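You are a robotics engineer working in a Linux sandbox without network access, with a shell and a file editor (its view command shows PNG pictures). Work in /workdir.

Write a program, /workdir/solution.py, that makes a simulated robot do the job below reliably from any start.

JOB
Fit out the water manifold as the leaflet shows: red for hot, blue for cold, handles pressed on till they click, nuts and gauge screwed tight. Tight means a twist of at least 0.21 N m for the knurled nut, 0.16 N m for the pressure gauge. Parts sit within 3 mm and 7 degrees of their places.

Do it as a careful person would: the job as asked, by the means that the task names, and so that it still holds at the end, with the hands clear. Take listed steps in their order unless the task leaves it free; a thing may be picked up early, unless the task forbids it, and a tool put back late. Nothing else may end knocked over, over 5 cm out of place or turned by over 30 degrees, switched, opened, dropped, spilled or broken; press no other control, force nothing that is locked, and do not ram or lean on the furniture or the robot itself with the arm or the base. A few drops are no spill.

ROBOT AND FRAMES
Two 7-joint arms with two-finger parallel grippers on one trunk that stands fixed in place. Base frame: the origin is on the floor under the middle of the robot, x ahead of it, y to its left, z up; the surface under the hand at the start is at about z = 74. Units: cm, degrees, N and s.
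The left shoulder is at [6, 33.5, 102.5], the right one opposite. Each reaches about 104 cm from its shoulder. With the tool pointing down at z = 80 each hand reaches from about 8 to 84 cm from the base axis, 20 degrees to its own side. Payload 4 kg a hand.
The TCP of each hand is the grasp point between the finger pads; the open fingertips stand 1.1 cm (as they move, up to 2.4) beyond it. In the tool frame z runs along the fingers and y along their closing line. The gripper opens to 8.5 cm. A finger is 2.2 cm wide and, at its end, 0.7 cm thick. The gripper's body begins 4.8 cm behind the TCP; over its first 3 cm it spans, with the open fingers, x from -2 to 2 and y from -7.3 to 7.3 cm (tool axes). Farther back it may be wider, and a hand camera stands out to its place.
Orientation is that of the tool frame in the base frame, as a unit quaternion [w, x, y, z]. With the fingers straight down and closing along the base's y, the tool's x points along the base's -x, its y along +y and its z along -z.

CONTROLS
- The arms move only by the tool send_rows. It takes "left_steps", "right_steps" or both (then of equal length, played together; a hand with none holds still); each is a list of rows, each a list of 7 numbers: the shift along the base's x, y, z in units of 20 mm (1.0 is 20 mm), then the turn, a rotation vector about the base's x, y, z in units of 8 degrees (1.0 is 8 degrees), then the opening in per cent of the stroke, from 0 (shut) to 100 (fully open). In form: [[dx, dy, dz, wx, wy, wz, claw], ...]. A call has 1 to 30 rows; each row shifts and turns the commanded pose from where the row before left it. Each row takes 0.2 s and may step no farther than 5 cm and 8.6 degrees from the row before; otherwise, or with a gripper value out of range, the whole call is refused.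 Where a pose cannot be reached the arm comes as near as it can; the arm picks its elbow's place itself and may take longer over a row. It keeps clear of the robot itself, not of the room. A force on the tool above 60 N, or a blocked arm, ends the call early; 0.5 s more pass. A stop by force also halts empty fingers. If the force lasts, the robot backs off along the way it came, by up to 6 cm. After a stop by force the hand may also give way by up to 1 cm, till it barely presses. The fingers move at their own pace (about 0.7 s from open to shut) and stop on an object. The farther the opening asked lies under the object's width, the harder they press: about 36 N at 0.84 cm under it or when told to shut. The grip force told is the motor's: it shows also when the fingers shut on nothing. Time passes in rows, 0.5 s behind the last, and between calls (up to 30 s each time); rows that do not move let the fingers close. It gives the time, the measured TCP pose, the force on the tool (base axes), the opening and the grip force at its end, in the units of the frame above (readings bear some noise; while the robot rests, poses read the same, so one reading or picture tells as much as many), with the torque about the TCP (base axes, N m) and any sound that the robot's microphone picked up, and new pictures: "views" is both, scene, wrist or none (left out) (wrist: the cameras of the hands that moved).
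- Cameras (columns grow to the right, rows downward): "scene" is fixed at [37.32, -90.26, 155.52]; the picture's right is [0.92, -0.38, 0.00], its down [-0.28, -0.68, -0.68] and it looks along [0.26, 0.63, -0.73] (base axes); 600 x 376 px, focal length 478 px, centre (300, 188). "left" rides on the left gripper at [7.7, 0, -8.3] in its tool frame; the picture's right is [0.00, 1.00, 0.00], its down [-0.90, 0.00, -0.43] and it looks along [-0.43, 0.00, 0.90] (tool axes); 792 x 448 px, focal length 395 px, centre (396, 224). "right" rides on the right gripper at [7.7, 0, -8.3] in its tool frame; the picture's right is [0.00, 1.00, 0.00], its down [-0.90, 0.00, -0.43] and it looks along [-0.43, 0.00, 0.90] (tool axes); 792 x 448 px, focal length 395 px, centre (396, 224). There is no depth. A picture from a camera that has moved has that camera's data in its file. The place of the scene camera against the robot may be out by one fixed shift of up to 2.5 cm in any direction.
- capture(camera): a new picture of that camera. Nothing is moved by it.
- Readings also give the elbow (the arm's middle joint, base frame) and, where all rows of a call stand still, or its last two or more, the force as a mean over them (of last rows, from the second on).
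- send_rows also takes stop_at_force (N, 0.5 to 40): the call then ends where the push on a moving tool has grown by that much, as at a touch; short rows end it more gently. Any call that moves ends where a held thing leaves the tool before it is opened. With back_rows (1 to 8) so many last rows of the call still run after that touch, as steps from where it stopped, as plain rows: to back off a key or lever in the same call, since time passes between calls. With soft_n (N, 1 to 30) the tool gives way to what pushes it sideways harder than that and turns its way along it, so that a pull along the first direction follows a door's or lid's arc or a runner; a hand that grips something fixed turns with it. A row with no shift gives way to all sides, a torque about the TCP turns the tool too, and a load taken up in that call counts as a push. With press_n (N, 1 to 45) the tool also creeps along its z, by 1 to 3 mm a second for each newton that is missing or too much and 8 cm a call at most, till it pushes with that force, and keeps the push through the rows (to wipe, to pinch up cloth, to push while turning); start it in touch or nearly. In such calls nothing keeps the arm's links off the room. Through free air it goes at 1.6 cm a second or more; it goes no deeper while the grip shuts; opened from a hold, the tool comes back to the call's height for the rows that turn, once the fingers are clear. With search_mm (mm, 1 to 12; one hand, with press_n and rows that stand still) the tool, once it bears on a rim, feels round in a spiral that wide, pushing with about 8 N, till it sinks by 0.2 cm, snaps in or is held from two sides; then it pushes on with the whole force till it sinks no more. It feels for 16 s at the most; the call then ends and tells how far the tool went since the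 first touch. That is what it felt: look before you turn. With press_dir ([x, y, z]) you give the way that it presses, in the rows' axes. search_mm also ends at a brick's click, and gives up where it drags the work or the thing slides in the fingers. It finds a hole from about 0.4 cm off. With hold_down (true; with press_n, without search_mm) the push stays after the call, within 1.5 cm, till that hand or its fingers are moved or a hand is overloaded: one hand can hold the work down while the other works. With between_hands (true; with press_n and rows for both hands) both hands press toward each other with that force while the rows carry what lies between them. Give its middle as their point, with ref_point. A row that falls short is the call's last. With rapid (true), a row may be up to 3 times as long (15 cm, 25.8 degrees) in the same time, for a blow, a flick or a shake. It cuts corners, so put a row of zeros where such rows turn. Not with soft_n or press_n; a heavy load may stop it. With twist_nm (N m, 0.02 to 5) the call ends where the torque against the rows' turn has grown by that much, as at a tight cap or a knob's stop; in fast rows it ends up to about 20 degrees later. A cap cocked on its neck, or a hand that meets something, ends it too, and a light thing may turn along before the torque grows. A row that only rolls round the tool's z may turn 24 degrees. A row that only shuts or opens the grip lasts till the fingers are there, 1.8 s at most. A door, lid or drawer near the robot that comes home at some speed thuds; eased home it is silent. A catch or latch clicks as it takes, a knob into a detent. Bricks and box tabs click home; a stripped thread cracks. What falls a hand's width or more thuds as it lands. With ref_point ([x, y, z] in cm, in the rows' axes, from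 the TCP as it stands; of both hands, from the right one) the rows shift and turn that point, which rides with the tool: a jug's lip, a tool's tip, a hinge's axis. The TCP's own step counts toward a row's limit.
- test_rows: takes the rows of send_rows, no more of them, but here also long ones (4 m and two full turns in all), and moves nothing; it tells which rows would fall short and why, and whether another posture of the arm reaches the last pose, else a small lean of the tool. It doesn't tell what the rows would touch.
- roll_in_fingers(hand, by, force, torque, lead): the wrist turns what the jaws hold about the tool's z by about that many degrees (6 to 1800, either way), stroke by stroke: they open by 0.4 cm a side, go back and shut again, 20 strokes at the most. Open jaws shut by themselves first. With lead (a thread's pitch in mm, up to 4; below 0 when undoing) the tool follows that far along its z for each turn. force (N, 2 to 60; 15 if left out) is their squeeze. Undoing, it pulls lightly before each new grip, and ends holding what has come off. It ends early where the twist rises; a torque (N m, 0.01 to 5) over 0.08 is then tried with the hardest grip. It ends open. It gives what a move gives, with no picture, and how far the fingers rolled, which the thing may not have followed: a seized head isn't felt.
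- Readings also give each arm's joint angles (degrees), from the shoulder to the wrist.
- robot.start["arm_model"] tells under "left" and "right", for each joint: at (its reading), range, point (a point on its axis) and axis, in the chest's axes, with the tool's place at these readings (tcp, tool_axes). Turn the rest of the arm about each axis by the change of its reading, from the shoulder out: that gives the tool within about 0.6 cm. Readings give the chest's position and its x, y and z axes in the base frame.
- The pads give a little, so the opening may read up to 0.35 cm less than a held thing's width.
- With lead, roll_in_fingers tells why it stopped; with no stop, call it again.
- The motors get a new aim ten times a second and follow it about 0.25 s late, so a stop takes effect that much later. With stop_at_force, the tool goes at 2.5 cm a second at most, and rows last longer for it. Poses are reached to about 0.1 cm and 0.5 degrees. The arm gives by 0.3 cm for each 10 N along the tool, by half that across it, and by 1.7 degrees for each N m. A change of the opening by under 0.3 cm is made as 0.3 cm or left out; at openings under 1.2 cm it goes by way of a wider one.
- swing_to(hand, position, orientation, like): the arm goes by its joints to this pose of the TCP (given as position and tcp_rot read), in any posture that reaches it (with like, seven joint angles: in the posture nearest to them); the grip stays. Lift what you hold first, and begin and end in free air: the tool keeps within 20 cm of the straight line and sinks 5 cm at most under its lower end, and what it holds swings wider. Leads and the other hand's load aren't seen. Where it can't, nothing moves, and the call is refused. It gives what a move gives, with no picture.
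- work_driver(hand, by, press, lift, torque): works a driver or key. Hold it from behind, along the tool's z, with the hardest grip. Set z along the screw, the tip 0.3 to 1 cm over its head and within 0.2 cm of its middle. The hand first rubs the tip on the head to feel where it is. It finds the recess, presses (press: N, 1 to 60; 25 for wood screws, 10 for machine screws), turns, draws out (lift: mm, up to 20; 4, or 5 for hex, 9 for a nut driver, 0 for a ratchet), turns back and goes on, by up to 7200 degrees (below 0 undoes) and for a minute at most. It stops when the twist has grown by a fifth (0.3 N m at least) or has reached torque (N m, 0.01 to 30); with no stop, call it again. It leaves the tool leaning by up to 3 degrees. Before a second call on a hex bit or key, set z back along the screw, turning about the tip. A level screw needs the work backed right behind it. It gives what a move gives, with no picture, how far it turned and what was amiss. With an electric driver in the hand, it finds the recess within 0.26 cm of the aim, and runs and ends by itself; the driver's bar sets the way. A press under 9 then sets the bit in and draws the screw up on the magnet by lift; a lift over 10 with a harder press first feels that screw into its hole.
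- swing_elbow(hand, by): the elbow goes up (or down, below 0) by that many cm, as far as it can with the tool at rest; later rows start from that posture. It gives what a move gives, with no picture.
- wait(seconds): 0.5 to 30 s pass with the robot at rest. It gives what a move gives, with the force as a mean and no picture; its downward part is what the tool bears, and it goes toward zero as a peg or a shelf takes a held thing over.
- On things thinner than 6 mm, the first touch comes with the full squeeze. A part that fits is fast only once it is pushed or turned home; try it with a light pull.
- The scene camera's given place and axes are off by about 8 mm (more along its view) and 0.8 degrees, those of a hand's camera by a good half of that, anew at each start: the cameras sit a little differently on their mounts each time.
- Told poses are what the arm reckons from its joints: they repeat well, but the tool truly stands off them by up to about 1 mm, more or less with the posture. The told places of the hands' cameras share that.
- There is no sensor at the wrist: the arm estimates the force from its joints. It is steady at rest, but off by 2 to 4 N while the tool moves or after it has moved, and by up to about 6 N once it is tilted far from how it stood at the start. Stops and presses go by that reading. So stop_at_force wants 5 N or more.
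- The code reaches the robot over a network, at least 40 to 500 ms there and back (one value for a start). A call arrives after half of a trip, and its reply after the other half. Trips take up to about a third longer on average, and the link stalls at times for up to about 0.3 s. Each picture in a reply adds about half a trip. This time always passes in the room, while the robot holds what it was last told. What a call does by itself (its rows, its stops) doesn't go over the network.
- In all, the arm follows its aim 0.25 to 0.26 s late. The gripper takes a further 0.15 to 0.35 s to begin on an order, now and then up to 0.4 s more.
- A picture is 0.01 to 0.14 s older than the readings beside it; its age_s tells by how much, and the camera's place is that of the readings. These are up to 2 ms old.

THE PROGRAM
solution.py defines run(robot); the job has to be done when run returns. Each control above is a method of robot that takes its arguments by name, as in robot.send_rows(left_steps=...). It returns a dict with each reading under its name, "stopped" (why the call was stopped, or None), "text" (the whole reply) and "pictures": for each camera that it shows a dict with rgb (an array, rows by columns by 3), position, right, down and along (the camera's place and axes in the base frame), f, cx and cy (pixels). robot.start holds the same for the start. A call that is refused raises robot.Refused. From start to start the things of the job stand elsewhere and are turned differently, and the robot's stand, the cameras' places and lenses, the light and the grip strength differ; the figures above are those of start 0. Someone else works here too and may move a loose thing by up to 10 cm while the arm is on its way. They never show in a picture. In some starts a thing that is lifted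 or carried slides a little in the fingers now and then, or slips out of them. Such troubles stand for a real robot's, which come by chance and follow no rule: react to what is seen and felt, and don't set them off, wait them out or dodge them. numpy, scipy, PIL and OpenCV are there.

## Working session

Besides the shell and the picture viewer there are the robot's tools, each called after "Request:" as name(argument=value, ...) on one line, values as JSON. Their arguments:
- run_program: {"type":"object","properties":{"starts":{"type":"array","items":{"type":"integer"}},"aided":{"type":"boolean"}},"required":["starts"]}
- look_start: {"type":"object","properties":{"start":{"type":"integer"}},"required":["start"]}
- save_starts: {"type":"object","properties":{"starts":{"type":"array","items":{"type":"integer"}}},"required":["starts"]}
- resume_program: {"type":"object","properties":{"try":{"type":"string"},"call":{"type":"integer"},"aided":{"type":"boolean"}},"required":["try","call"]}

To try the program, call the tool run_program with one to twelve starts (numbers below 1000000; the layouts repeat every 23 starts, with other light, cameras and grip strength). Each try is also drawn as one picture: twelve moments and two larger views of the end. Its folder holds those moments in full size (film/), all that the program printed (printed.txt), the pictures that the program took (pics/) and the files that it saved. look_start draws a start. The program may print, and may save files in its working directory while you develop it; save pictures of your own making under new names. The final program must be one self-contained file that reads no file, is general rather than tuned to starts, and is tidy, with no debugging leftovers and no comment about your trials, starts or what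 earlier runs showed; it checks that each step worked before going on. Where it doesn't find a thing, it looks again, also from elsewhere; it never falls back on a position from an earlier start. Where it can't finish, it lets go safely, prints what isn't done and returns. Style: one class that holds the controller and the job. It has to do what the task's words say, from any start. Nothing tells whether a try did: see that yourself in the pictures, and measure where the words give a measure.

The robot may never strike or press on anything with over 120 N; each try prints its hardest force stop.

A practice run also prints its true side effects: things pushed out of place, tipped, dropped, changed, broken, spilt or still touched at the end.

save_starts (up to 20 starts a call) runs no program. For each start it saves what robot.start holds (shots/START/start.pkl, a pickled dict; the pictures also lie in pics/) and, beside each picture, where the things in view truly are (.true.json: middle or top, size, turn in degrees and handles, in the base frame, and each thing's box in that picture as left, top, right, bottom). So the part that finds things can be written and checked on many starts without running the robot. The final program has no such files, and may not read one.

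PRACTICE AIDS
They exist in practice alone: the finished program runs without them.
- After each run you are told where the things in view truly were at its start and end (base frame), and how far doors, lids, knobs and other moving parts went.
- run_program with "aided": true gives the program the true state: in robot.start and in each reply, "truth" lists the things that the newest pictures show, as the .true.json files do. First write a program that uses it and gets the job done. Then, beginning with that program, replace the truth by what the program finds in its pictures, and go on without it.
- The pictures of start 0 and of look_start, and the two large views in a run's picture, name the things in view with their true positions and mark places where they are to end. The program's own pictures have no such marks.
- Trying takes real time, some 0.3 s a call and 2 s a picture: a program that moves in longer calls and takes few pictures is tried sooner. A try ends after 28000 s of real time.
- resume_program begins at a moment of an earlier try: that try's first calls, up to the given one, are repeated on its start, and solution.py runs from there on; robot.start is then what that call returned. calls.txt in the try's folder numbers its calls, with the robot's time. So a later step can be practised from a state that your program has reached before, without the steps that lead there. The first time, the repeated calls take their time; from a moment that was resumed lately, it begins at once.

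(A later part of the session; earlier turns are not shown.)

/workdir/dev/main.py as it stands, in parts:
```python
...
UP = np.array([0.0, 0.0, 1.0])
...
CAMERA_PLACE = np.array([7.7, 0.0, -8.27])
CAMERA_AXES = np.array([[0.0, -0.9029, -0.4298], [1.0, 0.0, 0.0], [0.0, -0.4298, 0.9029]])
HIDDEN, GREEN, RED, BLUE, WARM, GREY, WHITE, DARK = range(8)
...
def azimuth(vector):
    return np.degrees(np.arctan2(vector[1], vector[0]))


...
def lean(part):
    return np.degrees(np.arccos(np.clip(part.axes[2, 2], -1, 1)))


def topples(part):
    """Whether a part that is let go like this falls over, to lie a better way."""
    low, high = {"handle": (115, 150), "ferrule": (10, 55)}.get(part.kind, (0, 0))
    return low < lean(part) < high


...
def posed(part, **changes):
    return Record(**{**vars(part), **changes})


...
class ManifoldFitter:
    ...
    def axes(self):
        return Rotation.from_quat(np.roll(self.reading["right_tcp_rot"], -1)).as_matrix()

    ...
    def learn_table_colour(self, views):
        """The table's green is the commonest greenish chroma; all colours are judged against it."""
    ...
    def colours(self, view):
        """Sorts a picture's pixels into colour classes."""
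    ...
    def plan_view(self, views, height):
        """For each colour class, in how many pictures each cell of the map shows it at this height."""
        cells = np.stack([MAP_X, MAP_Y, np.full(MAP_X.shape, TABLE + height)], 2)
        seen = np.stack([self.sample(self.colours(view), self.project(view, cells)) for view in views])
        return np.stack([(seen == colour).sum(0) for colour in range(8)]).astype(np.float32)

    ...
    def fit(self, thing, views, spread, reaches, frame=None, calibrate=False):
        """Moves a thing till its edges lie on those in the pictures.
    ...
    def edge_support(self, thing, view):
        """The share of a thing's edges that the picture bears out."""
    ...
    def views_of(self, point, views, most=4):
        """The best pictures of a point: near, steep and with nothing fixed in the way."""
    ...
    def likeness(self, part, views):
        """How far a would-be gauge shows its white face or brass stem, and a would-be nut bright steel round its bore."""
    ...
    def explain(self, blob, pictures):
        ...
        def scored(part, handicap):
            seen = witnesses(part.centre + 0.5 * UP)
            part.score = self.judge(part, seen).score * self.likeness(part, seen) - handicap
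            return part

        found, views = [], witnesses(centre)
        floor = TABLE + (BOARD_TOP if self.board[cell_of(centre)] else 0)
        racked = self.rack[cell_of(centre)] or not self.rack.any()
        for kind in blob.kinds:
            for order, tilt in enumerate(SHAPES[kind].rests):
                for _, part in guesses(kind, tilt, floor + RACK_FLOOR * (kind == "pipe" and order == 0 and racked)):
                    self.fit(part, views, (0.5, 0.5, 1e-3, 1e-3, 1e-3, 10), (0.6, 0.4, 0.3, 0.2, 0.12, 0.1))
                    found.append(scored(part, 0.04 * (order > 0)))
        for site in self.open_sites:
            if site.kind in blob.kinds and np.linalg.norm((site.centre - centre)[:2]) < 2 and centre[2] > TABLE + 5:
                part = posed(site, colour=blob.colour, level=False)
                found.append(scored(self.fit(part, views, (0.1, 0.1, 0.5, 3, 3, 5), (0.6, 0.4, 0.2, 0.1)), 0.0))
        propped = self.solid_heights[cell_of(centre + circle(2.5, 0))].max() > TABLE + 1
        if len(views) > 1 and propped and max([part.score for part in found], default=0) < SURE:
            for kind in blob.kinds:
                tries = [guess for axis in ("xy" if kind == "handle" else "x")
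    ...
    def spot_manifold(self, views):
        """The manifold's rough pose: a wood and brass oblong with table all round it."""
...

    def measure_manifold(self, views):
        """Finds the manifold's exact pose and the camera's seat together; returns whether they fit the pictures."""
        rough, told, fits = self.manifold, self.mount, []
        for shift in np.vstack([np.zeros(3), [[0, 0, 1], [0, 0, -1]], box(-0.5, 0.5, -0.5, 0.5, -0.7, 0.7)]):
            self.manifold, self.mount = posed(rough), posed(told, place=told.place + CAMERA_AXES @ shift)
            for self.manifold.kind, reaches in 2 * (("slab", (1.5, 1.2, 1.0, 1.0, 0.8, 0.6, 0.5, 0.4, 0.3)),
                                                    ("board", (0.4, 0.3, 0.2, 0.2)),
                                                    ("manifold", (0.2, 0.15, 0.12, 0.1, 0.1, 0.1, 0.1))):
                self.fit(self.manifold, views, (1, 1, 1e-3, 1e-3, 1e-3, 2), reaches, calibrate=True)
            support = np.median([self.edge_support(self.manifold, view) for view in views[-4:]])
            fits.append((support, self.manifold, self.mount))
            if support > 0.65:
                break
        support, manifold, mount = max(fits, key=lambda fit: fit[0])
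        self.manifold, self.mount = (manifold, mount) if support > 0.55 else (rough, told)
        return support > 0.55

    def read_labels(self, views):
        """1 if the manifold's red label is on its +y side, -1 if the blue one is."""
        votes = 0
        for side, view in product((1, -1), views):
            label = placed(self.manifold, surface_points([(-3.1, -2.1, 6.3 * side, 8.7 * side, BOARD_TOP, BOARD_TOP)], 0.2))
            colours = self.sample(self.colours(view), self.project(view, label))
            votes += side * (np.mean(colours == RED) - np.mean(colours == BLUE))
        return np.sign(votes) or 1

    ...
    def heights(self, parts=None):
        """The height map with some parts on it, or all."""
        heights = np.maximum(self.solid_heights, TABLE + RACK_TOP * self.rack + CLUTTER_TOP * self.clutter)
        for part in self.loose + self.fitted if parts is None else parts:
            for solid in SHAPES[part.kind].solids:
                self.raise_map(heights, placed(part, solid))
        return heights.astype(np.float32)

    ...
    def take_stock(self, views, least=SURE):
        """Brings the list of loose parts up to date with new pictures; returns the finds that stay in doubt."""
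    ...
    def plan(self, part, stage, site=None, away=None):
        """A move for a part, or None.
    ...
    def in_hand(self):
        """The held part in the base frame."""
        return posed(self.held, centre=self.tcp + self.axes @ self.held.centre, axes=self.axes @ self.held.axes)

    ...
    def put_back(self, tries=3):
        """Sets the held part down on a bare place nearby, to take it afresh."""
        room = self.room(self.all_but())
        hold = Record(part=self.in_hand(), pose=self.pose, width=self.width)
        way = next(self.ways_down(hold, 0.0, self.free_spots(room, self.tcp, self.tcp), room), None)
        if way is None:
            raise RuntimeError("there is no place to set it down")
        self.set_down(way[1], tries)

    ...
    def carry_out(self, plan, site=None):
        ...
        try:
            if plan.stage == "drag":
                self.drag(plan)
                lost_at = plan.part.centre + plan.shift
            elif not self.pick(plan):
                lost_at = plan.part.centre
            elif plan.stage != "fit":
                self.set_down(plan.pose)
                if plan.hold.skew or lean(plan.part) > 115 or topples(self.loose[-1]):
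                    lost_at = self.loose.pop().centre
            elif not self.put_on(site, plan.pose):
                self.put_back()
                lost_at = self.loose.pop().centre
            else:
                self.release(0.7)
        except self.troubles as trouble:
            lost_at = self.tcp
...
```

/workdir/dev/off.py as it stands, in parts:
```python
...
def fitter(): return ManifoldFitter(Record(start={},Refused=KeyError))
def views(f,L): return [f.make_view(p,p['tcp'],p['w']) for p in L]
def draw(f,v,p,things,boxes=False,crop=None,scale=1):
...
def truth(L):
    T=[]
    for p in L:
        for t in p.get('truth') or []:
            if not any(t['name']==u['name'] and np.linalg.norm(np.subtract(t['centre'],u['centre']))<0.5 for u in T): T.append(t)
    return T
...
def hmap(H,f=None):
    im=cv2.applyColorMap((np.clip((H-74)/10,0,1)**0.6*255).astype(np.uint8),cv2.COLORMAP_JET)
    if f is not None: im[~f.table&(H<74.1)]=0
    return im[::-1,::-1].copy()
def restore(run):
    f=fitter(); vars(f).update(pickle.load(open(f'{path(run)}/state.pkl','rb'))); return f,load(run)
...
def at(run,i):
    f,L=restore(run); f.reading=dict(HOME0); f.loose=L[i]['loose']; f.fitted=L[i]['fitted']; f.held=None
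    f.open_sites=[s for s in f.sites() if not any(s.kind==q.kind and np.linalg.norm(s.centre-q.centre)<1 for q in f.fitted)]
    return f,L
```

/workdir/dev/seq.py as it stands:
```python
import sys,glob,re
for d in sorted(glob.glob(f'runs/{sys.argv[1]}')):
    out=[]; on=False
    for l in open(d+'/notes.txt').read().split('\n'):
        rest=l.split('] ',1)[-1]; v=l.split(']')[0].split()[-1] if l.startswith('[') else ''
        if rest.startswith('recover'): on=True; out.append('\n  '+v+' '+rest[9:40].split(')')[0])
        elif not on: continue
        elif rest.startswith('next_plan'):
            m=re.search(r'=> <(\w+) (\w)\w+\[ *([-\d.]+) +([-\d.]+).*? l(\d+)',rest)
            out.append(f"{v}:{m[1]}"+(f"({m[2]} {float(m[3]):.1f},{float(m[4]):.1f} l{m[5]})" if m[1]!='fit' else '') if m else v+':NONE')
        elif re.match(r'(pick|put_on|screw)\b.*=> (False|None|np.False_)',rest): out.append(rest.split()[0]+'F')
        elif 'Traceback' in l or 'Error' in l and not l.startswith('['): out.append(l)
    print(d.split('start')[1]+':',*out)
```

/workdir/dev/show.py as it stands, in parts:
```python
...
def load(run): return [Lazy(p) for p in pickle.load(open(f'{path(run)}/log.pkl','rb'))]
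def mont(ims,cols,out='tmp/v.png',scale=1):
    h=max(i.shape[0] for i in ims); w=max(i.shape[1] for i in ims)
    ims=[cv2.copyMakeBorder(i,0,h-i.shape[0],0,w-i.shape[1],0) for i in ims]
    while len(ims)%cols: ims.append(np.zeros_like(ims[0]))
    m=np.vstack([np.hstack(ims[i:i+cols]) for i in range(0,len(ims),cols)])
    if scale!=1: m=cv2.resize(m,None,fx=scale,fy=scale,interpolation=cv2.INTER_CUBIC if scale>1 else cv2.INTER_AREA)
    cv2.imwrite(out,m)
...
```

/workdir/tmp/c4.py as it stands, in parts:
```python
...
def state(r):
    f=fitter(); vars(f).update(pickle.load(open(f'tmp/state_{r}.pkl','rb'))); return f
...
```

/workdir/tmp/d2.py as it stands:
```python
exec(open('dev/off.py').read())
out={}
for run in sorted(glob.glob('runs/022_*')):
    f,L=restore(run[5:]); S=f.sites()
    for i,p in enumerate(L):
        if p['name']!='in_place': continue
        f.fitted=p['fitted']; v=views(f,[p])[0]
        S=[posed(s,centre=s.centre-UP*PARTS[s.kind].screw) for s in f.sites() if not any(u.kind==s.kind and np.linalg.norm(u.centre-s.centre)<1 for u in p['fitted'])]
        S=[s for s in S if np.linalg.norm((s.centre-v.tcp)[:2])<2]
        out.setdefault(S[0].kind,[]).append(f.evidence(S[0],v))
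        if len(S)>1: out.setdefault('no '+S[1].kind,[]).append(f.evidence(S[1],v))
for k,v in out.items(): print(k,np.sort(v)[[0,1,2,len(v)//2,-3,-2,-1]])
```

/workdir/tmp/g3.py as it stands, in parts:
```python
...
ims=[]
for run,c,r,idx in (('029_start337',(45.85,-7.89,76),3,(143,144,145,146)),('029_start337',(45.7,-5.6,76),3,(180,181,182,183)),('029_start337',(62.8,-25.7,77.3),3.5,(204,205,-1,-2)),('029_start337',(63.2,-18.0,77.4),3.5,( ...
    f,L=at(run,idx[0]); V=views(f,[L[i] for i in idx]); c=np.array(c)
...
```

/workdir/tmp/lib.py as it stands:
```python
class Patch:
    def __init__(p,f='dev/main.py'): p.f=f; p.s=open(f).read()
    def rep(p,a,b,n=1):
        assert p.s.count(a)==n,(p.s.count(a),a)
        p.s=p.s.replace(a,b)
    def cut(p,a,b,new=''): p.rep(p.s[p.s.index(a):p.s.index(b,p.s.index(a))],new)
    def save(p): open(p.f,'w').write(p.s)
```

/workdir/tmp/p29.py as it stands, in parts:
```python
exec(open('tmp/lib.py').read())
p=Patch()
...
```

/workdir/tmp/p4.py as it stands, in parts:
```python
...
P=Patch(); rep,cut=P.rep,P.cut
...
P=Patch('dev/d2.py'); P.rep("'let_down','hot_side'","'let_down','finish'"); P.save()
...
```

View /workdir/tmp/v.png

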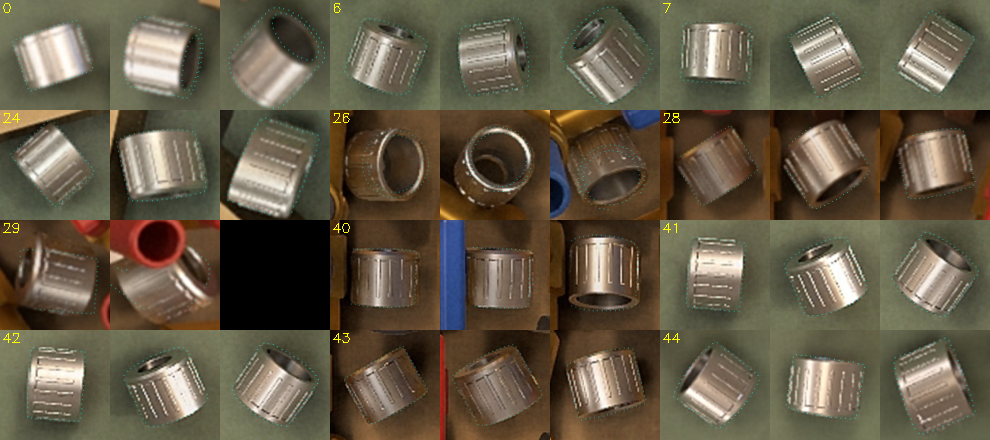

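```bash
cd /workdir; cat > tmp/p30.py <<'EOF'
exec(open('tmp/lib.py').read())
p=Patch()
p.rep('0.04 * (order > 0)','0.04 * (order > 0 and kind != "nut")')
p.rep('''                if plan.hold.skew or lean(plan.part) > 115 or topples(self.loose[-1]):''','''                if plan.hold.skew or lean(plan.part) > (10 if plan.part.kind in ("ferrule", "nut") else 115):''')
p.rep('''        hold = Record(part=self.in_hand(), pose=self.pose, width=self.width)
''','''        hold = Record(part=self.in_hand(), pose=(self.tcp + 0.2 * UP, self.yaw, self.pitch), width=self.width)
''')
p.save()
EOF
python tmp/p30.py; cat > tmp/g10.py <<'EOF'
exec(open('dev/off.py').read())
f,L=at('029_start337',100)
for i in (72,79,87,100,118,136): print(i,[(((p.centre-f.manifold.centre)@f.manifold.axes).round(1),round(lean(p)),round(p.score,2)) for p in L[i]['loose'] if p.kind=='ferrule'])
c=np.array([59.0,-16.0,76.3]); idx=[68,69,70,75,76,77,82,83,84,85,111,112,113,114,115,116]; V=views(f,[L[i] for i in idx])
mont([draw(f,v,L[i],[],crop=(c,3.5,140),scale=2) for v,i in zip(V,idx)],8)
print([t['centre'] for t in truth(L[100:118]) if 'ferr' in t['name']])
EOF
python tmp/g10.py; grep -E " v(71|78|79|86)\]" runs/029_start337/notes.txt | cut -c1-210;  timeout 280 python tmp/a2.py '026_*' '022_*' > tmp/o2.txt; grep -v "^start" tmp/o2.txt | cut -c1-90; grep -E "doubts \['\w+0\.[6-9]" tmp/o2.txt | cut -c1-80
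```

```text
72 [(array([2.1, 2.4, 2.3]), 0, 0.85), (array([1.7, 8.1, 2.3]), 0, 0.86)]
79 [(array([1.6, 8.2, 2.3]), 0, 0.83), (array([1.5, 2.3, 2.3]), 0, 0.86)]
87 [(array([1.6, 8.2, 2.3]), 0, 0.88), (array([2.1, 2.9, 2.9]), 90, 0.7)]
100 [(array([2.1, 2.9, 2.9]), 90, 0.66)]
118 [(array([2. , 3. , 2.9]), 90, 0.68)]
136 [(array([2. , 3. , 2.9]), 90, 0.74)]
[[57.6, -14.3, 81.0], [57.6, -7.6, 81.0], [57.6, -22.7, 81.0], [59.6, -15.3, 76.3]]
[356 t682 v71] look_around ([ 61.21 -12.26  86.22]) => (nut[79.38 -7.92 75.2 ] l0 s0.33,none) | tcp [ 52.03 -18.53  91.2 ] w 8.51
[356 t682 v71] next_plan (ferrule[ 57.51 -22.73  81.  ] l0) => <drag ferrule[ 59.58 -16.1   76.3 ] l0 s0.85 [ 55.4 -17.2  78.2] 270 by [-1. -0. -0.]> | tcp [ 52.03 -18.53  91.2 ] w 8.51
[361 t703 v71] drag (<drag ferrule[ 59.58 -16.1   76.3 ] l0 s0.85 [ 55.4 -17.2  78.2] 270 by [-1. -0. -0.]>) => None | tcp [ 54.39 -17.11  79.63] w 8.0
[371 t726 v78] look_around ([ 58.58 -16.1   76.3 ]) => (ferrule[69.6   7.47 74.5 ] l0 s0.37,nut[79.3  -7.49 75.2 ] l0 s0.35) | tcp [ 52.06 -18.53  91.27] w 8.51
[371 t726 v78] next_plan (ferrule[ 57.51 -22.73  81.  ] l0) => <free ferrule[ 58.97 -16.18  76.3 ] l0 s0.86 hold[90.  0.] skTrue -> [ 46.9 -20.5  76.6][140.   0.]> | tcp [ 52.06 -18.53  91.27] w 8.51
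[377 t746 v79] pick  => False | tcp [ 58.98 -17.63  78.35] w 2.59
[387 t767 v86] look_around ([ 58.97 -16.18  76.3 ]) => (ferrule[70.21  7.49 74.5 ] l0 s0.39,gauge[78.56 -7.06 76.3 ] l0 s0.36,nut[79.39 -9.45 75.2 ] l0 s0.36) | tcp [ 52.06 -18.5   91.21] w 8.51
[387 t767 v86] next_plan (ferrule[ 57.51 -22.73  81.  ] l0) => <drag ferrule[ 59.13 -10.32  76.3 ] l0 s0.88 [ 59.1 -10.9  79.4] 270 by [-8. -0. -0.]> | tcp [ 52.06 -18.5   91.21] w 8.51
[392 t792 v86] drag (<drag ferrule[ 59.13 -10.32  76.3 ] l0 s0.88 [ 59.1 -10.9  79.4] 270 by [-8. -0. -0.]>) => None | tcp [ 51.1  -10.96  79.99] w 0.0
    pipe red [49.4  3.3 78.1] 0 0.85 [-1.11 -0.37 -0.  ]
    pipe blue [54.5  3.5 78.1] 0 0.84 [-0.99 -0.23 -0.  ]
    pipe red [59.6  3.3 78.1] 0 0.82 [-0.89 -0.41 -0.  ]
    nut plain [43.1  5.  75.2] 0 0.73 [-0.79  0.02 -0.  ]
    ferrule brass [ 46.8 -22.1  74.5] 0 0.69 [-0.65 -0.78 -0.  ]
    MISSED ferrule [58.6, -41.0, 74.5]
    MISSED ferrule [54.3, -54.8, 74.5]
    MISSED blue pipe [65.5, 3.7, 78.1]
    MISSED ferrule [50.6, -50.2, 74.5]
    MISSED knurled nut [50.8, -28.9, 75.2]
    MISSED red valve handle [72.9, -47.6, 74.8]
    MISSED knurled nut [53.8, -3.0, 75.2]
    MISSED red valve handle [52.2, -44.6, 74.8]
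    MISSED knurled nut [46.1, -2.6, 75.2]
    MISSED blue valve handle [37.5, -46.2, 74.8]
    MISSED blue valve handle [88.0, -48.7, 74.8]
    MISSED red valve handle [87.9, -49.5, 74.8]
start312 17 8 s doubts ['nut0.74', 'nut0.53'] min 0.79 ['[ 76. -14.] l0 0.82']
start313 5 21 s doubts ['pipe0.65', 'handle0.62'] min 0.69 []
start314 17 6 s doubts ['nut0.73', 'nut0.42'] min 0.73 ['[ 73. -13.] l0 0.79']
start318 17 9 s doubts ['pipe0.60', 'gauge0.43'] min 0.78 ['[85.  2.] l0 0.93']
start320 16 7 s doubts ['ferrule0.75', 'ferrule0.51'] min 0.82 []
start321 17 7 s doubts ['nut0.62', 'nut0.51'] min 0.74 ['[44. -0.] l0 0.89']
start230 17 10 s doubts ['pipe0.62', 'nut0.53'] min 0.79 ['[70. -9.] l0 0.90']
start231 16 9 s doubts ['handle0.60', 'ferrule0.57'] min 0.74 ['[77.  5.] l0 0.7
```

View /workdir/tmp/v.png

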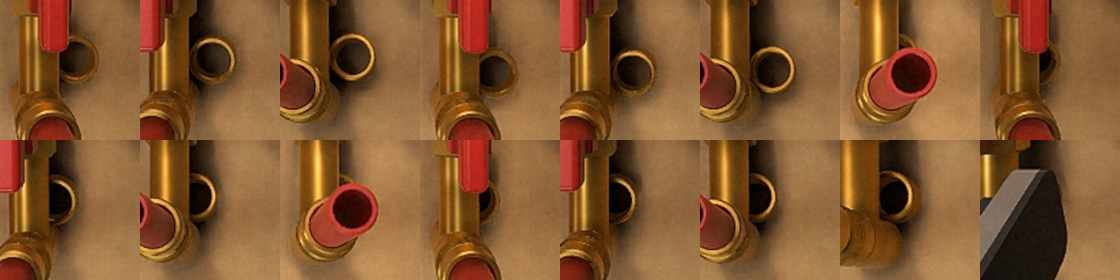

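```bash
cd /workdir; cat > tmp/g5.py <<'EOF'
exec(open('dev/off.py').read())
r='026_start313'; g=pickle.load(open(f'runs/{r}/state.pkl','rb')); LL=load(r)
print((g['mount'].place-CAMERA_PLACE)@CAMERA_AXES)
for sl in (slice(0,12),slice(12,24)):
  for true in (0,1):
    L=LL[sl]; f=fitter(); V=views(f,L)
    if true: f.mount=posed(g['mount'])
    f.learn_table_colour(V[:8]); f.manifold=f.spot_manifold(V[:8]); c0=f.manifold.centre.copy(); a0=azimuth(f.manifold.axes[:,0])
    es=f.edge_support; log=[]
    def spy(t,v): s=es(t,v); log.append(s); return s
    f.edge_support=spy
    ok=f.measure_manifold(V); print(ok,c0-g['manifold'].centre,a0,np.median(np.reshape(log,(-1,4)),1))
ims=[]
L=LL[:12]; f=fitter(); f.mount=g['mount']; f.manifold=g['manifold']; V=views(f,L)
mont([cv2.resize(draw(f,v,p,[f.manifold]),None,fx=.5,fy=.5) for v,p in list(zip(V,L))[6:12]],3)
EOF
timeout 500 python tmp/g5.py
```

```text
[ 0.34 -0.59  1.24]
False [-0.98 -0.3   0.  ] 0.0 [0.43 0.32 0.36 0.38 0.46 0.28 0.41 0.39 0.42 0.34 0.31]
True [ 0.02 -0.05  0.  ] 0.0 [0.79]
True [-0.98 -0.3   0.  ] 0.0 [0.43 0.3  0.37 0.36 0.39 0.26 0.41 0.35 0.77]
True [ 0.02 -0.05  0.  ] 0.0 [0.77]
```

```bash
cd /workdir; cat > tmp/g11.py <<'EOF'
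exec(open('dev/off.py').read())
from multiprocessing import Pool
RS=[r[5:] for r in sorted(glob.glob('runs/026_*')+glob.glob('runs/022_*')+glob.glob('runs/028_*'))]
SD=np.array([0.3,0.3,0.6,0.36,0.3,0.3])
def one(f,V,mode):
    plain=[posed(v,tone=cv2.GaussianBlur((f.colours(v)==GREEN).astype(np.float32),(0,0),1.5)[...,None]*np.float32([0.5,0,-0.5])) for v in V]
    seq={0:[("slab",V,(1.5, 1.2, 1.0, 1.0, 0.8, 0.6, 0.5, 0.4, 0.3))],
         1:[("slab",plain,(2.5,2.5,2,1.5, 1.2, 1.0, 0.8, 0.6, 0.5, 0.4, 0.3))],
         2:[("slab",plain,(3,3,3,2.5,2.5,2,2,1.5,1.5,1.0,1.0,0.7)),("slab",V,(0.6, 0.5, 0.4, 0.3))]}[mode]
    for f.manifold.kind,W,reaches in seq+[("board",V,(0.4, 0.3, 0.2, 0.2)),("manifold",V,(0.2, 0.15, 0.12, 0.1, 0.1, 0.1, 0.1))]:
        f.fit(f.manifold,W,(1, 1, 1e-3, 1e-3, 1e-3, 2),reaches,calibrate=True)
def job(r):
    L=load(r)[:12]; g=pickle.load(open(f'runs/{r}/state.pkl','rb')); R=np.random.default_rng(int(r[-3:])); out=[]
    for k in range(3):
        f=fitter(); d=R.normal(size=6)*SD*2
        m=Record(place=g['mount'].place+CAMERA_AXES@d[:3],axes=g['mount'].axes@Rotation.from_rotvec(d[3:],degrees=True).as_matrix()) if k else f.mount
        f.mount=posed(m); V=views(f,L); f.learn_table_colour(V[:8]); rough=f.spot_manifold(V[:8]); o=[]
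        for mode in range(3):
            f.mount=posed(m); f.manifold=posed(rough); one(f,V,mode); o.append(np.linalg.norm(f.mount.place-g['mount'].place))
        out.append(o)
    return out
if __name__=='__main__':
    cv2.setNumThreads(1)
    with Pool(2) as P: O=np.array(P.map(job,RS))
    print((O>0.15).sum(0),len(O)); print([(RS[i][-3:],k,O[i,k].round(2)) for i,k in np.argwhere(O[...,2]>0.15).tolist()])
EOF
time timeout 570 python tmp/g11.py
```

```text
[[ 1  0  0]
 [17  0  0]
 [14  0  0]] 28
[]
real	2m13.600s
user	3m48.683s
sys	0m0.632s
```

```bash
cd /workdir; cat > tmp/p31.py <<'EOF'
exec(open('tmp/lib.py').read())
p=Patch()
p.cut('    def measure_manifold(self','    def read_labels(self','''    def measure_manifold(self, views):
        """Finds the manifold's exact pose and the camera's seat together; returns whether they fit the pictures."""
        greens = [cv2.GaussianBlur((self.colours(view) == GREEN).astype(np.float32), (0, 0), 1.5) for view in views]
        cutouts = [posed(view, tone=green[..., None] * np.float32([0.5, 0, -0.5])) for view, green in zip(views, greens)]
        for self.manifold.kind, pictures, reaches in (("slab", cutouts, (3, 3, 3, 2.5, 2.5, 2, 2, 1.5, 1.5, 1, 1, 0.7)),
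                                                      ("slab", views, (0.6, 0.5, 0.4, 0.3)),
                                                      ("board", views, (0.4, 0.3, 0.2, 0.2)),
                                                      ("manifold", views, (0.2, 0.15, 0.12, 0.1, 0.1, 0.1, 0.1))):
            self.fit(self.manifold, pictures, (1, 1, 1e-3, 1e-3, 1e-3, 2), reaches, calibrate=True)
        return np.median([self.edge_support(self.manifold, view) for view in views[-4:]]) > 0.55

''')
p.save()
EOF
python tmp/p31.py; timeout 560 python tmp/a2.py '026_*' '022_*' '029_*' '013_*' '016_*' '018_*' > tmp/o2.txt; grep -B1 -v "^start" tmp/o2.txt | cut -c1-100; grep -E "doubts \['\w+0\.[6-9]" tmp/o2.txt | cut -c1-70 | tr '\n' ';'; grep -c ^start tmp/o2.txt;  grep -E "^start\w+ 1[0-6]" tmp/o2.txt | cut -c1-100
```

```text
start231 16 10 s doubts ['handle0.60', 'ferrule0.57'] min 0.72 ['[77.  5.] l0 0.72']
    MISSED red valve handle [87.9, -49.5, 74.8]
--
start18 17 5 s doubts ['ferrule0.48', 'nut0.41'] min 0.78 ['[55. 18.] l0 0.78']
    pipe red [50.6 13.3 78.1] 0 0.82 [ 0.15 -0.37 -0.  ]
start311 17 10 s doubts ['ferrule0.60', 'ferrule0.55'] min 0.79 ['[ 74;start312 17 9 s doubts ['nut0.74', 'nut0.53'] min 0.80 ['[ 76. -14.] l;start314 17 7 s doubts ['nut0.74', 'nut0.43'] min 0.72 ['[ 73. -13.] l;start318 17 9 s doubts ['pipe0.60', 'gauge0.41'] min 0.76 ['[85.  2.] ;start320 16 7 s doubts ['ferrule0.76', 'ferrule0.50'] min 0.79 [];start321 17 7 s doubts ['nut0.63', 'nut0.51'] min 0.73 ['[44. -0.] l0 ;start230 17 9 s doubts ['handle0.62', 'nut0.54'] min 0.80 ['[70. -9.] ;start231 16 10 s doubts ['handle0.60', 'ferrule0.57'] min 0.72 ['[77. ;start0 17 11 s doubts ['pipe0.65', 'ferrule0.64'] min 0.78 ['[70. -9.];start8 17 9 s doubts ['nut0.60', 'ferrule0.47'] min 0.72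 ['[91. -1.] l;start10 17 7 s doubts ['pipe0.63', 'ferrule0.46'] min 0.77 ['[46.  4.];start21 16 7 s doubts ['ferrule0.73', 'ferrule0.49'] min 0.78 [];51
start320 16 7 s doubts ['ferrule0.76', 'ferrule0.50'] min 0.79 []
start231 16 10 s doubts ['handle0.60', 'ferrule0.57'] min 0.72 ['[77.  5.] l0 0.72']
start21 16 7 s doubts ['ferrule0.73', 'ferrule0.49'] min 0.78 []
```

```bash
cd /workdir; cat > tmp/g12.py <<'EOF'
exec(open('dev/off.py').read())
ims=[]
for r in ('026_start311','026_start312','026_start314','026_start320','026_start321','013_start0','016_start8','018_start10','022_start230','026_start318'):
    if not glob.glob(f'tmp/state_{r}.pkl'): r=glob.glob('tmp/state_01[368]_'+r[4:]+'.pkl')[0][10:-4]
    L=load(r)[:12]; f=fitter(); vars(f).update(pickle.load(open(f'tmp/state_{r}.pkl','rb'))); V=views(f,L); keep=f.loose; f.loose=[]; f.clutter=f.clutter&False; f.rack=f.rack&False
    d=f.take_stock(V)[0]; print(r[4:],d.kind,d.centre.round(1),round(lean(d)),round(d.score,2),[round(p.score,2) for p in f.loose if (p.kind,p.colour)==(d.kind,d.colour)],f.manifold.centre.round())
    v=f.views_of(d.centre,V)[0]; i=[k for k in range(12) if V[k] is v][0]; ims.append(draw(f,v,L[i],[d],crop=(d.centre,5,200),scale=2))
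mont(ims,5)
EOF
timeout 500 python tmp/g12.py
```

```text
start311 ferrule [48.9  2.4 75.1] 90 0.55 [0.86, 0.83, 0.81, 0.79] [ 58. -24.  74.]
start312 nut [81.2 30.9 75.6] 90 0.74 [0.89, 0.88, 0.84, 0.83] [ 58. -19.  74.]Traceback (most recent call last):
  File "/workdir/tmp/g12.py", line 7, in <module>
    v=f.views_of(d.centre,V)[0]; i=[k for k in range(12) if V[k] is v][0]; ims.append(draw(f,v,L[i],[d],crop=(d.centre,5,200),scale=2))
      ~~~~~~~~~~~~~~~~~~~~~~^^^
IndexError: list index out of range
```

View /workdir/tmp/v.png

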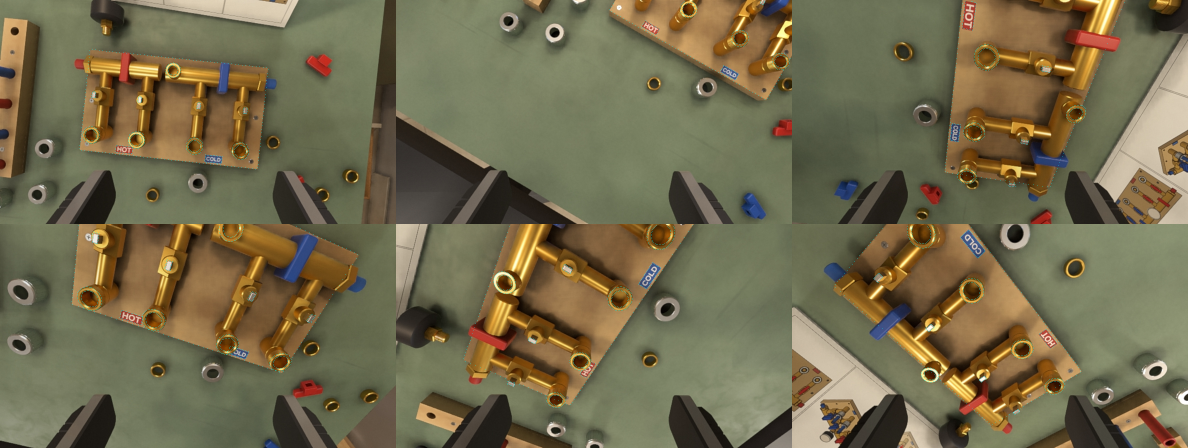

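```bash
cd /workdir; python - <<'EOF'
exec(open('tmp/lib.py').read())
p=Patch()
p.rep('self.likeness(part, seen) - handicap\n','self.likeness(part, seen) - handicap - 0.12 * (len(seen) < 2)\n')
p.save()
q=Patch('tmp/g12.py')
q.rep("v=f.views_of(d.centre,V)[0];","v=(f.views_of(d.centre,V)+V[4:5])[0];")
q.save()
EOF
timeout 500 python tmp/g12.py
```

```text
start311 ferrule [48.9  2.4 75.1] 90 0.55 [0.86, 0.83, 0.81, 0.79] [ 58. -24.  74.]
start312 nut [81.2 30.9 75.6] 90 0.62 [0.89, 0.88, 0.84, 0.83] [ 58. -19.  74.]
start314 nut [81.1 30.9 75.6] 90 0.62 [0.85, 0.84, 0.82, 0.71] [ 58. -19.  74.]
start320 ferrule [73.5 20.2 74.5] 0 0.64 [0.87, 0.87, 0.85, 0.83] [ 58. -13.  74.]
start321 ferrule [62.4 10.1 75.1] 90 0.54 [0.85, 0.83, 0.79, 0.78] [ 58. -19.  74.]
start0 ferrule [ 77.7 -32.3  75.1] 90 0.54 [0.82, 0.8, 0.79, 0.78] [ 62. -29.  74.]
start8 nut [82.9 21.9 75.6] 90 0.48 [0.83, 0.8, 0.8, 0.77] [ 67. -29.  74.]
start10 pipe [54.2 30.3 78.1] 0 0.51 [0.79, 0.7] [ 62. -23.  74.]
start230 handle [54.  30.8 75.6] 37 0.49 [0.88, 0.85] [ 63. -28.  74.]
start318 handle [55.2  5.5 75.6] 37 0.5 [0.91, 0.88] [ 62. -23.  74.]
```

View /workdir/tmp/v.png

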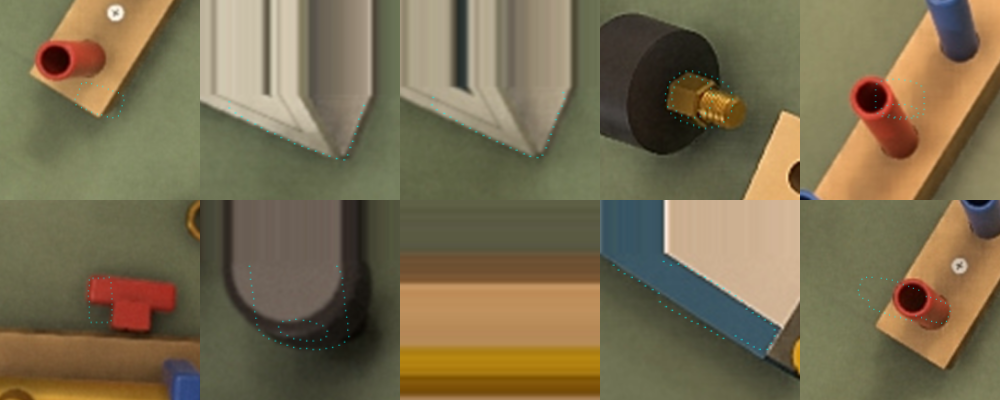

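```bash
cd /workdir; sed -i '$d' dev/d4.py; echo 'CHANCE=dict(ferrule=0.25,nut=1,pipe=0.25,handle=0.25); OWN=0' >> dev/d4.py; sed -i 's/^Dbg.screw=.*/Dbg.screw=lambda s,site: True/' dev/d4.py; cat dev/main.py dev/d2.py dev/d4.py > solution.py; python -c "import solution"; cat dev/d3.py
```

```text
RNG=np.random.default_rng()
def _travel(s,goal,width=None,**o):
    if s.held and RNG.random()<DROP and getattr(s,'drops',0)<MAXDROP and not getattr(s.held,'dropped',0):
        s.drops=getattr(s,'drops',0)+1
        path=s.route(goal,width)
        if path[0][0][2]>s.tcp[2]+0.3: s.move(path[:1],stride=2.5)
        rows=s.rows_along(path[1:])+s.still(4); k=int(RNG.integers(0,len(rows)-3)); c=min(100,(s.held.width+0.8)/0.0852)
        kind=s.held.kind; s.held=None
        s.play(rows[:k]+[r[:6]+[c] for r in rows[k:k+4]]); s.claw=c
        raise RuntimeError('TESTDROP '+kind)
    return ManifoldFitter.travel(s,goal,width,**o)
Dbg.travel=_travel
_screw=Dbg.screw
Dbg.screw=lambda s,site: True if site.kind=='nut' else _screw(s,site)
DROP,MAXDROP=0.25,6
```

Request:
run_program(starts=[339,340,341,342], aided=true)

```text
start 339: the program ran to its end; ended at 1679 s after 676 calls; force stops 0; side effects: pex nut0 on the floor; picture: runs/030_start339/film.png
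truly, at the start (base frame, cm): red pipe middle [55.5, 8.7, 78.1], turned -90.0 degrees; ferrule middle [52.5, -27.4, 74.5], turned -6.0 degrees; red pipe middle [65.5, 8.7, 78.1], turned -90.0 degrees; ferrule middle [75.3, -38.3, 74.5], turned -101.0 degrees; blue pipe middle [70.5, 8.7, 78.1], turned -90.0 degrees; ferrule middle [60.7, -48.2, 74.5], turned -133.0 degrees; blue pipe middle [60.5, 8.7, 78.1], turned -90.0 degrees; ferrule middle [52.5, -42.4, 74.5], turned 40.0 degrees; knurled nut middle [49.2, -7.9, 75.2], turned -101.0 degrees; red valve handle middle [73.5, -47.1, 74.8], turned 119.0 degrees; knurled nut middle [39.8, -8.6, 75.2], turned -96.0 degrees; red valve handle middle [79.1, -19.4, 74.8], turned 112.0 degrees; knurled nut middle [68.3, 0.9, 75.2], turned 148.0 degrees; blue valve handle middle [49.0, -33.3, 74.8], turned 76.0 degrees; knurled nut middle [63.0, 14.5, 75.2], turned -147.0 degrees; blue valve handle middle [81.3, -45.5, 74.8], turned 176.0 degrees
truly, at the end (base frame, cm): red pipe middle [62.5, -7.7, 82.2], turned -74.0 degrees; ferrule middle [62.6, -22.7, 81.0], turned 39.0 degrees; red pipe middle [62.5, -14.3, 82.2], turned -126.0 degrees; ferrule middle [62.5, -29.2, 81.0], turned -137.0 degrees; blue pipe middle [62.5, -29.3, 82.2], turned -138.0 degrees; blue pipe middle [62.5, -22.7, 82.2], turned -91.0 degrees; knurled nut middle [60.6, -42.4, 1.6], turned -175.0 degrees; red valve handle middle [68.3, -7.7, 81.3], turned -90.0 degrees; knurled nut middle [62.5, -7.7, 81.2], turned -151.0 degrees; knurled nut middle [62.5, -14.3, 81.2], turned -167.0 degrees; blue valve handle middle [68.3, -22.7, 81.3], turned -90.0 degrees; knurled nut middle [62.5, -22.7, 81.2], turned 143.0 degrees; blue valve handle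 middle [68.3, -29.3, 81.3], turned 90.0 degrees; pressure gauge middle [73.0, -18.5, 82.1], turned 149.0 degrees; locking pin middle [54.5, 33.4, 76.7], turned -90.0 degrees
Not done: the plain nut at [ 62.5 -29.3  81.2]

start 340: the program ran to its end; ended at 1489 s after 688 calls; force stops 0; side effects: pex nut0 on the floor; picture: runs/030_start340/film.png
truly, at the start (base frame, cm): red pipe middle [50.5, 13.7, 78.1], turned -90.0 degrees; ferrule middle [81.2, -35.0, 74.5], turned -117.0 degrees; red pipe middle [60.5, 13.7, 78.1], turned -90.0 degrees; ferrule middle [63.9, -36.2, 74.5], turned 131.0 degrees; blue pipe middle [65.5, 13.7, 78.1], turned -90.0 degrees; ferrule middle [50.6, -37.4, 74.5], turned 110.0 degrees; blue pipe middle [55.5, 13.7, 78.1], turned -90.0 degrees; ferrule middle [59.3, -44.1, 74.5], turned 156.0 degrees; knurled nut middle [53.0, 5.5, 75.2], turned -2.0 degrees; red valve handle middle [91.2, -41.0, 74.8], turned -115.0 degrees; knurled nut middle [74.6, -2.2, 75.2], turned -173.0 degrees; red valve handle middle [83.7, -42.7, 74.8], turned -172.0 degrees; knurled nut middle [70.6, 5.7, 75.2], turned 124.0 degrees; blue valve handle middle [43.7, -40.6, 74.8], turned 84.0 degrees; knurled nut middle [45.8, 7.2, 75.2], turned 63.0 degrees; blue valve handle middle [73.7, -18.1, 74.8], turned 125.0 degrees
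truly, at the end (base frame, cm): red pipe middle [57.5, -9.3, 82.2], turned -150.0 degrees; ferrule middle [57.6, -24.3, 81.0], turned 2.0 degrees; red pipe middle [57.5, -2.7, 82.2], turned -103.0 degrees; ferrule middle [57.5, -2.7, 81.0], turned 71.0 degrees; blue pipe middle [57.5, -17.7, 82.2], turned -105.0 degrees; blue pipe middle [57.5, -24.3, 82.2], turned -133.0 degrees; ferrule middle [57.5, -17.7, 81.0], turned 157.0 degrees; knurled nut middle [171.5, 18.2, 1.6], turned 40.0 degrees; red valve handle middle [63.3, -9.3, 81.3], turned 90.0 degrees; knurled nut middle [62.4, -20.9, 77.7], turned -154.0 degrees; red valve handle middle [63.3, -2.7, 81.3], turned 90.0 degrees; knurled nut middle [57.5, -9.3, 81.2], turned 109.0 degrees; blue valve handle middle [63.3, -17.7, 81.3], turned -90.0 degrees; knurled nut middle [57.5, -2.7, 81.2], turned 92.0 degrees; blue valve handle middle [63.3, -24.3, 81.3], turned -90.0 degrees; pressure gauge middle [68.0, -13.5, 82.1], turned -95.0 degrees
Not done: the plain nut at [ 57.5 -17.7  81.2]
Not done: the plain nut at [ 57.5 -24.3  81.2]

start 341: the program ran to its end; ended at 1919 s after 851 calls; force stops 0; side effects: none; picture: runs/030_start341/film.png
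truly, at the start (base frame, cm): red pipe middle [55.5, 3.7, 78.1], turned -90.0 degrees; ferrule middle [39.7, -37.3, 74.5], turned 155.0 degrees; red pipe middle [65.5, 3.7, 78.1], turned -90.0 degrees; ferrule middle [70.7, -53.4, 74.5], turned 63.0 degrees; blue pipe middle [70.5, 3.7, 78.1], turned -90.0 degrees; ferrule middle [51.1, -41.1, 74.5], turned 85.0 degrees; blue pipe middle [60.5, 3.7, 78.1], turned -90.0 degrees; ferrule middle [50.3, -33.7, 74.5], turned 136.0 degrees; knurled nut middle [44.1, -20.6, 75.2], turned 124.0 degrees; red valve handle middle [59.7, -46.4, 74.8], turned -166.0 degrees; knurled nut middle [84.9, 10.4, 75.2], turned -125.0 degrees; red valve handle middle [74.1, -44.0, 74.8], turned 46.0 degrees; knurled nut middle [48.4, -28.3, 75.2], turned 102.0 degrees; blue valve handle middle [52.0, -20.0, 74.8], turned 115.0 degrees; knurled nut middle [81.4, -31.5, 75.2], turned 153.0 degrees; blue valve handle middle [81.0, -40.1, 74.8], turned -29.0 degrees
truly, at the end (base frame, cm): red pipe middle [62.5, -12.7, 82.2], turned -79.0 degrees; ferrule middle [62.5, -34.3, 81.0], turned 156.0 degrees; red pipe middle [62.5, -19.3, 82.2], turned 79.0 degrees; blue pipe middle [62.5, -27.7, 82.2], turned -95.0 degrees; blue pipe middle [62.5, -34.3, 82.2], turned -44.0 degrees; ferrule middle [62.6, -12.6, 81.0], turned 76.0 degrees; knurled nut middle [62.5, -12.7, 81.2], turned 134.0 degrees; red valve handle middle [68.3, -12.7, 81.3], turned 90.0 degrees; knurled nut middle [62.5, -19.3, 81.2], turned -132.0 degrees; red valve handle middle [68.3, -19.3, 81.3], turned -90.0 degrees; knurled nut middle [26.8, -0.1, 75.6], turned 174.0 degrees; blue valve handle middle [68.3, -27.7, 81.3], turned -90.0 degrees; knurled nut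 middle [62.5, -27.7, 81.2], turned -139.0 degrees; blue valve handle middle [68.3, -34.3, 81.3], turned -90.0 degrees; pressure gauge middle [73.0, -23.5, 82.1], turned 11.0 degrees
Not done: the plain nut at [ 62.5 -34.3  81.2]

start 342: the program ran to its end; ended at 1783 s after 851 calls; force stops 0; side effects: none; picture: runs/030_start342/film.png
truly, at the start (base frame, cm): red pipe middle [50.5, 3.7, 78.1], turned -90.0 degrees; ferrule middle [65.2, -56.2, 74.5], turned 9.0 degrees; red pipe middle [60.5, 3.7, 78.1], turned -90.0 degrees; ferrule middle [42.6, -33.3, 74.5], turned 104.0 degrees; blue pipe middle [65.5, 3.7, 78.1], turned -90.0 degrees; ferrule middle [80.7, -49.2, 74.5], turned -98.0 degrees; blue pipe middle [55.5, 3.7, 78.1], turned -90.0 degrees; ferrule middle [45.9, -49.7, 74.5], turned 91.0 degrees; knurled nut middle [38.8, 3.2, 75.2], turned -66.0 degrees; red valve handle middle [51.5, -17.2, 74.8], turned -151.0 degrees; knurled nut middle [49.0, -32.5, 75.2], turned -81.0 degrees; red valve handle middle [73.3, -41.3, 74.8], turned -149.0 degrees; knurled nut middle [67.5, 10.0, 75.2], turned -107.0 degrees; blue valve handle middle [57.4, -48.8, 74.8], turned -177.0 degrees; knurled nut middle [76.5, -24.2, 75.2], turned -98.0 degrees; blue valve handle middle [46.6, -39.4, 74.8], turned 157.0 degrees
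truly, at the end (base frame, cm): red pipe middle [57.5, -19.3, 82.2], turned -156.0 degrees; red pipe middle [57.5, -12.7, 82.2], turned -76.0 degrees; blue pipe middle [57.5, -34.3, 82.2], turned -81.0 degrees; blue pipe middle [57.5, -27.7, 82.2], turned -180.0 degrees; knurled nut middle [57.5, -27.7, 81.2], turned 19.0 degrees; red valve handle middle [63.3, -19.3, 81.3], turned 90.0 degrees; red valve handle middle [63.3, -12.7, 81.3], turned 90.0 degrees; knurled nut middle [57.5, -19.3, 81.2], turned -138.0 degrees; blue valve handle middle [63.3, -27.7, 81.3], turned -90.0 degrees; knurled nut middle [57.5, -34.3, 81.2], turned -34.0 degrees; blue valve handle middle [63.3, -34.3, 81.3], turned 90.0 degrees; pressure gauge middle [68.0, -23.5, 82.1], turned -82.0 degrees; locking pin middle [49.5, 28.4, 76.7], turned -90.0 degrees
```

```bash
cd /workdir; python dev/seq.py '030_*' | sed 's/\( v[0-9]*:fit\)\{2,\}/ fit+/g'
```

```text
339: 
  v19 the part slipped out of the fin v22:lay(h 79.4,-23.5 l103) v23:stand(h 66.7,-41.5 l103) v24:fit v26:stand(h 48.9,-33.4 l103) v27:fit v29:lay(h 81.3,-45.6 l103) v30:stand(h 69.5,-45.5 l103) fit+ 
  v50 TESTDROP ferrule v56:drag(f 64.8,-9.9 l0) v61:free(f 63.3,-9.9 l0) fit+ 
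  v68 the part slipped out of the fin fit+ 
  v75 TESTDROP nut fit+ 
  v84 TESTDROP nut v90:free(n 64.0,-26.5 l90) v94:stand(n 48.6,-26.5 l90) v98:fit 
  v99 the part slipped out of the fin v103:fit v105:NONE v141:NONE v177:NONE v177:NONE v213:NONE v213:NONE
340: 
  v36 TESTDROP pipe fit+ 
  v48 TESTDROP pipe fit+ 
  v56 TESTDROP pipe v63:drag(p 62.2,-16.0 l90) v66:drag(p 62.2,-16.1 l90) v69:drag(p 62.3,-16.0 l90) v72:free(p 52.5,-15.7 l114) v76:lay(p 45.7,-18.5 l90) fit+ 
  v88 TESTDROP nut fit+ 
  v97 TESTDROP nut v105:fit v107:NONE v147:NONE v185:NONE v185:NONE v225:NONE v225:NONE v225:NONE v225:NONE v225:NONE v225:NONE v225:NONE v225:NONE
341: 
  v25 TESTDROP handle v32:free(h 63.5,-15.8 l103) v36:lay(h 40.5,4.6 l103) v37:stand(h 43.3,0.7 l103) fit+ 
  v45 TESTDROP pipe v52:drag(p 66.9,-32.0 l90) v55:lay(p 56.9,-31.7 l68) fit+ 
  v62 TESTDROP pipe v71:fit v73:drag(p 67.5,-21.6 l90) v76:lay(p 57.4,-21.7 l113) fit+ 
  v85 TESTDROP ferrule fit+ 
  v98 TESTDROP nut fit+ 
  v107 TESTDROP nut v113:stand(n 84.9,10.4 l0) v114:fit v116:free(n 66.2,-30.8 l90) v120:stand(n 50.5,-29.4 l90) v124:stand(n 50.6,-25.3 l180) v128:fit 
  v129 TESTDROP nut v137:drag(n 64.7,-15.3 l0) v142:fit put_onF v146:fit v148:NONE v178:NONE v211:NONE v211:NONE v244:NONE v244:NONE
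342: 
  v26 TESTDROP handle v33:free(h 60.0,-31.5 l103) v37:lay(h 61.3,-46.3 l103) v38:stand(h 55.5,-50.3 l103) fit+ 
  v46 TESTDROP pipe v51:lay(p 64.1,-4.8 l90) fit+ 
  v57 TESTDROP pipe v66:free(p 60.3,-23.1 l64) fit+ 
  v75 TESTDROP ferrule fit+ v87:drag(f 63.1,-16.5 l0) v94:drag(f 60.7,-16.4 l0) v101:free(f 58.1,-16.3 l0) fit+ 
  v108 TESTDROP nut fit+ 
  v121 TESTDROP nut v127:fit v129:stand(n 63.7,-49.0 l180) v133:fit 
  v134 TESTDROP nut v142:lay(n 58.0,-24.5 l90) v146:lay(n 45.8,-18.0 l90) v150:stand(n 45.9,-15.0 l90) v154:stand(n 45.6,-12.2 l180) v158:fit v160:free(n 61.0,-30.4 l90) v164:stand(n 45.7,-28.8 l90) v168:fit 
  v169 TESTDROP nut v177:free(n 59.7,-22.4 l180) v181:stand(n 45.9,-20.5 l180) v185:fit
```

```bash
cd /workdir; cat > tmp/g13.py <<'EOF'
exec(open('dev/off.py').read())
ims=[]
for r in ('030_start341','030_start340','029_start335'):
    f,L=restore(r); V=views(f,L[:12]); seen=f.plan_view(V,0.0)[1:].sum(0)
    im=hmap(f.heights(),f); im[(seen==0)[::-1,::-1]]=(90,0,90); im[((seen==1)&f.table)[::-1,::-1]]=(200,120,0)
    for x in range(20,115,10): cv2.putText(im,str(x),(2,int((115-x)*4)),0,0.35,(255,255,255),1)
    for y in range(-70,45,20): cv2.putText(im,str(y),(int((45-y)*4),395),0,0.35,(255,255,255),1)
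    ims.append(im)
ims.append(cv2.resize(cv2.imread(sorted(glob.glob('runs/030_start341/film/*'))[-1]),(480,400)))
mont(ims,2)
EOF
python tmp/g13.py; ls runs/030_start341/film | tail -4
```

```text
08_1111s.png
09_1373s.png
10_1621s.png
11_1919s.png
```

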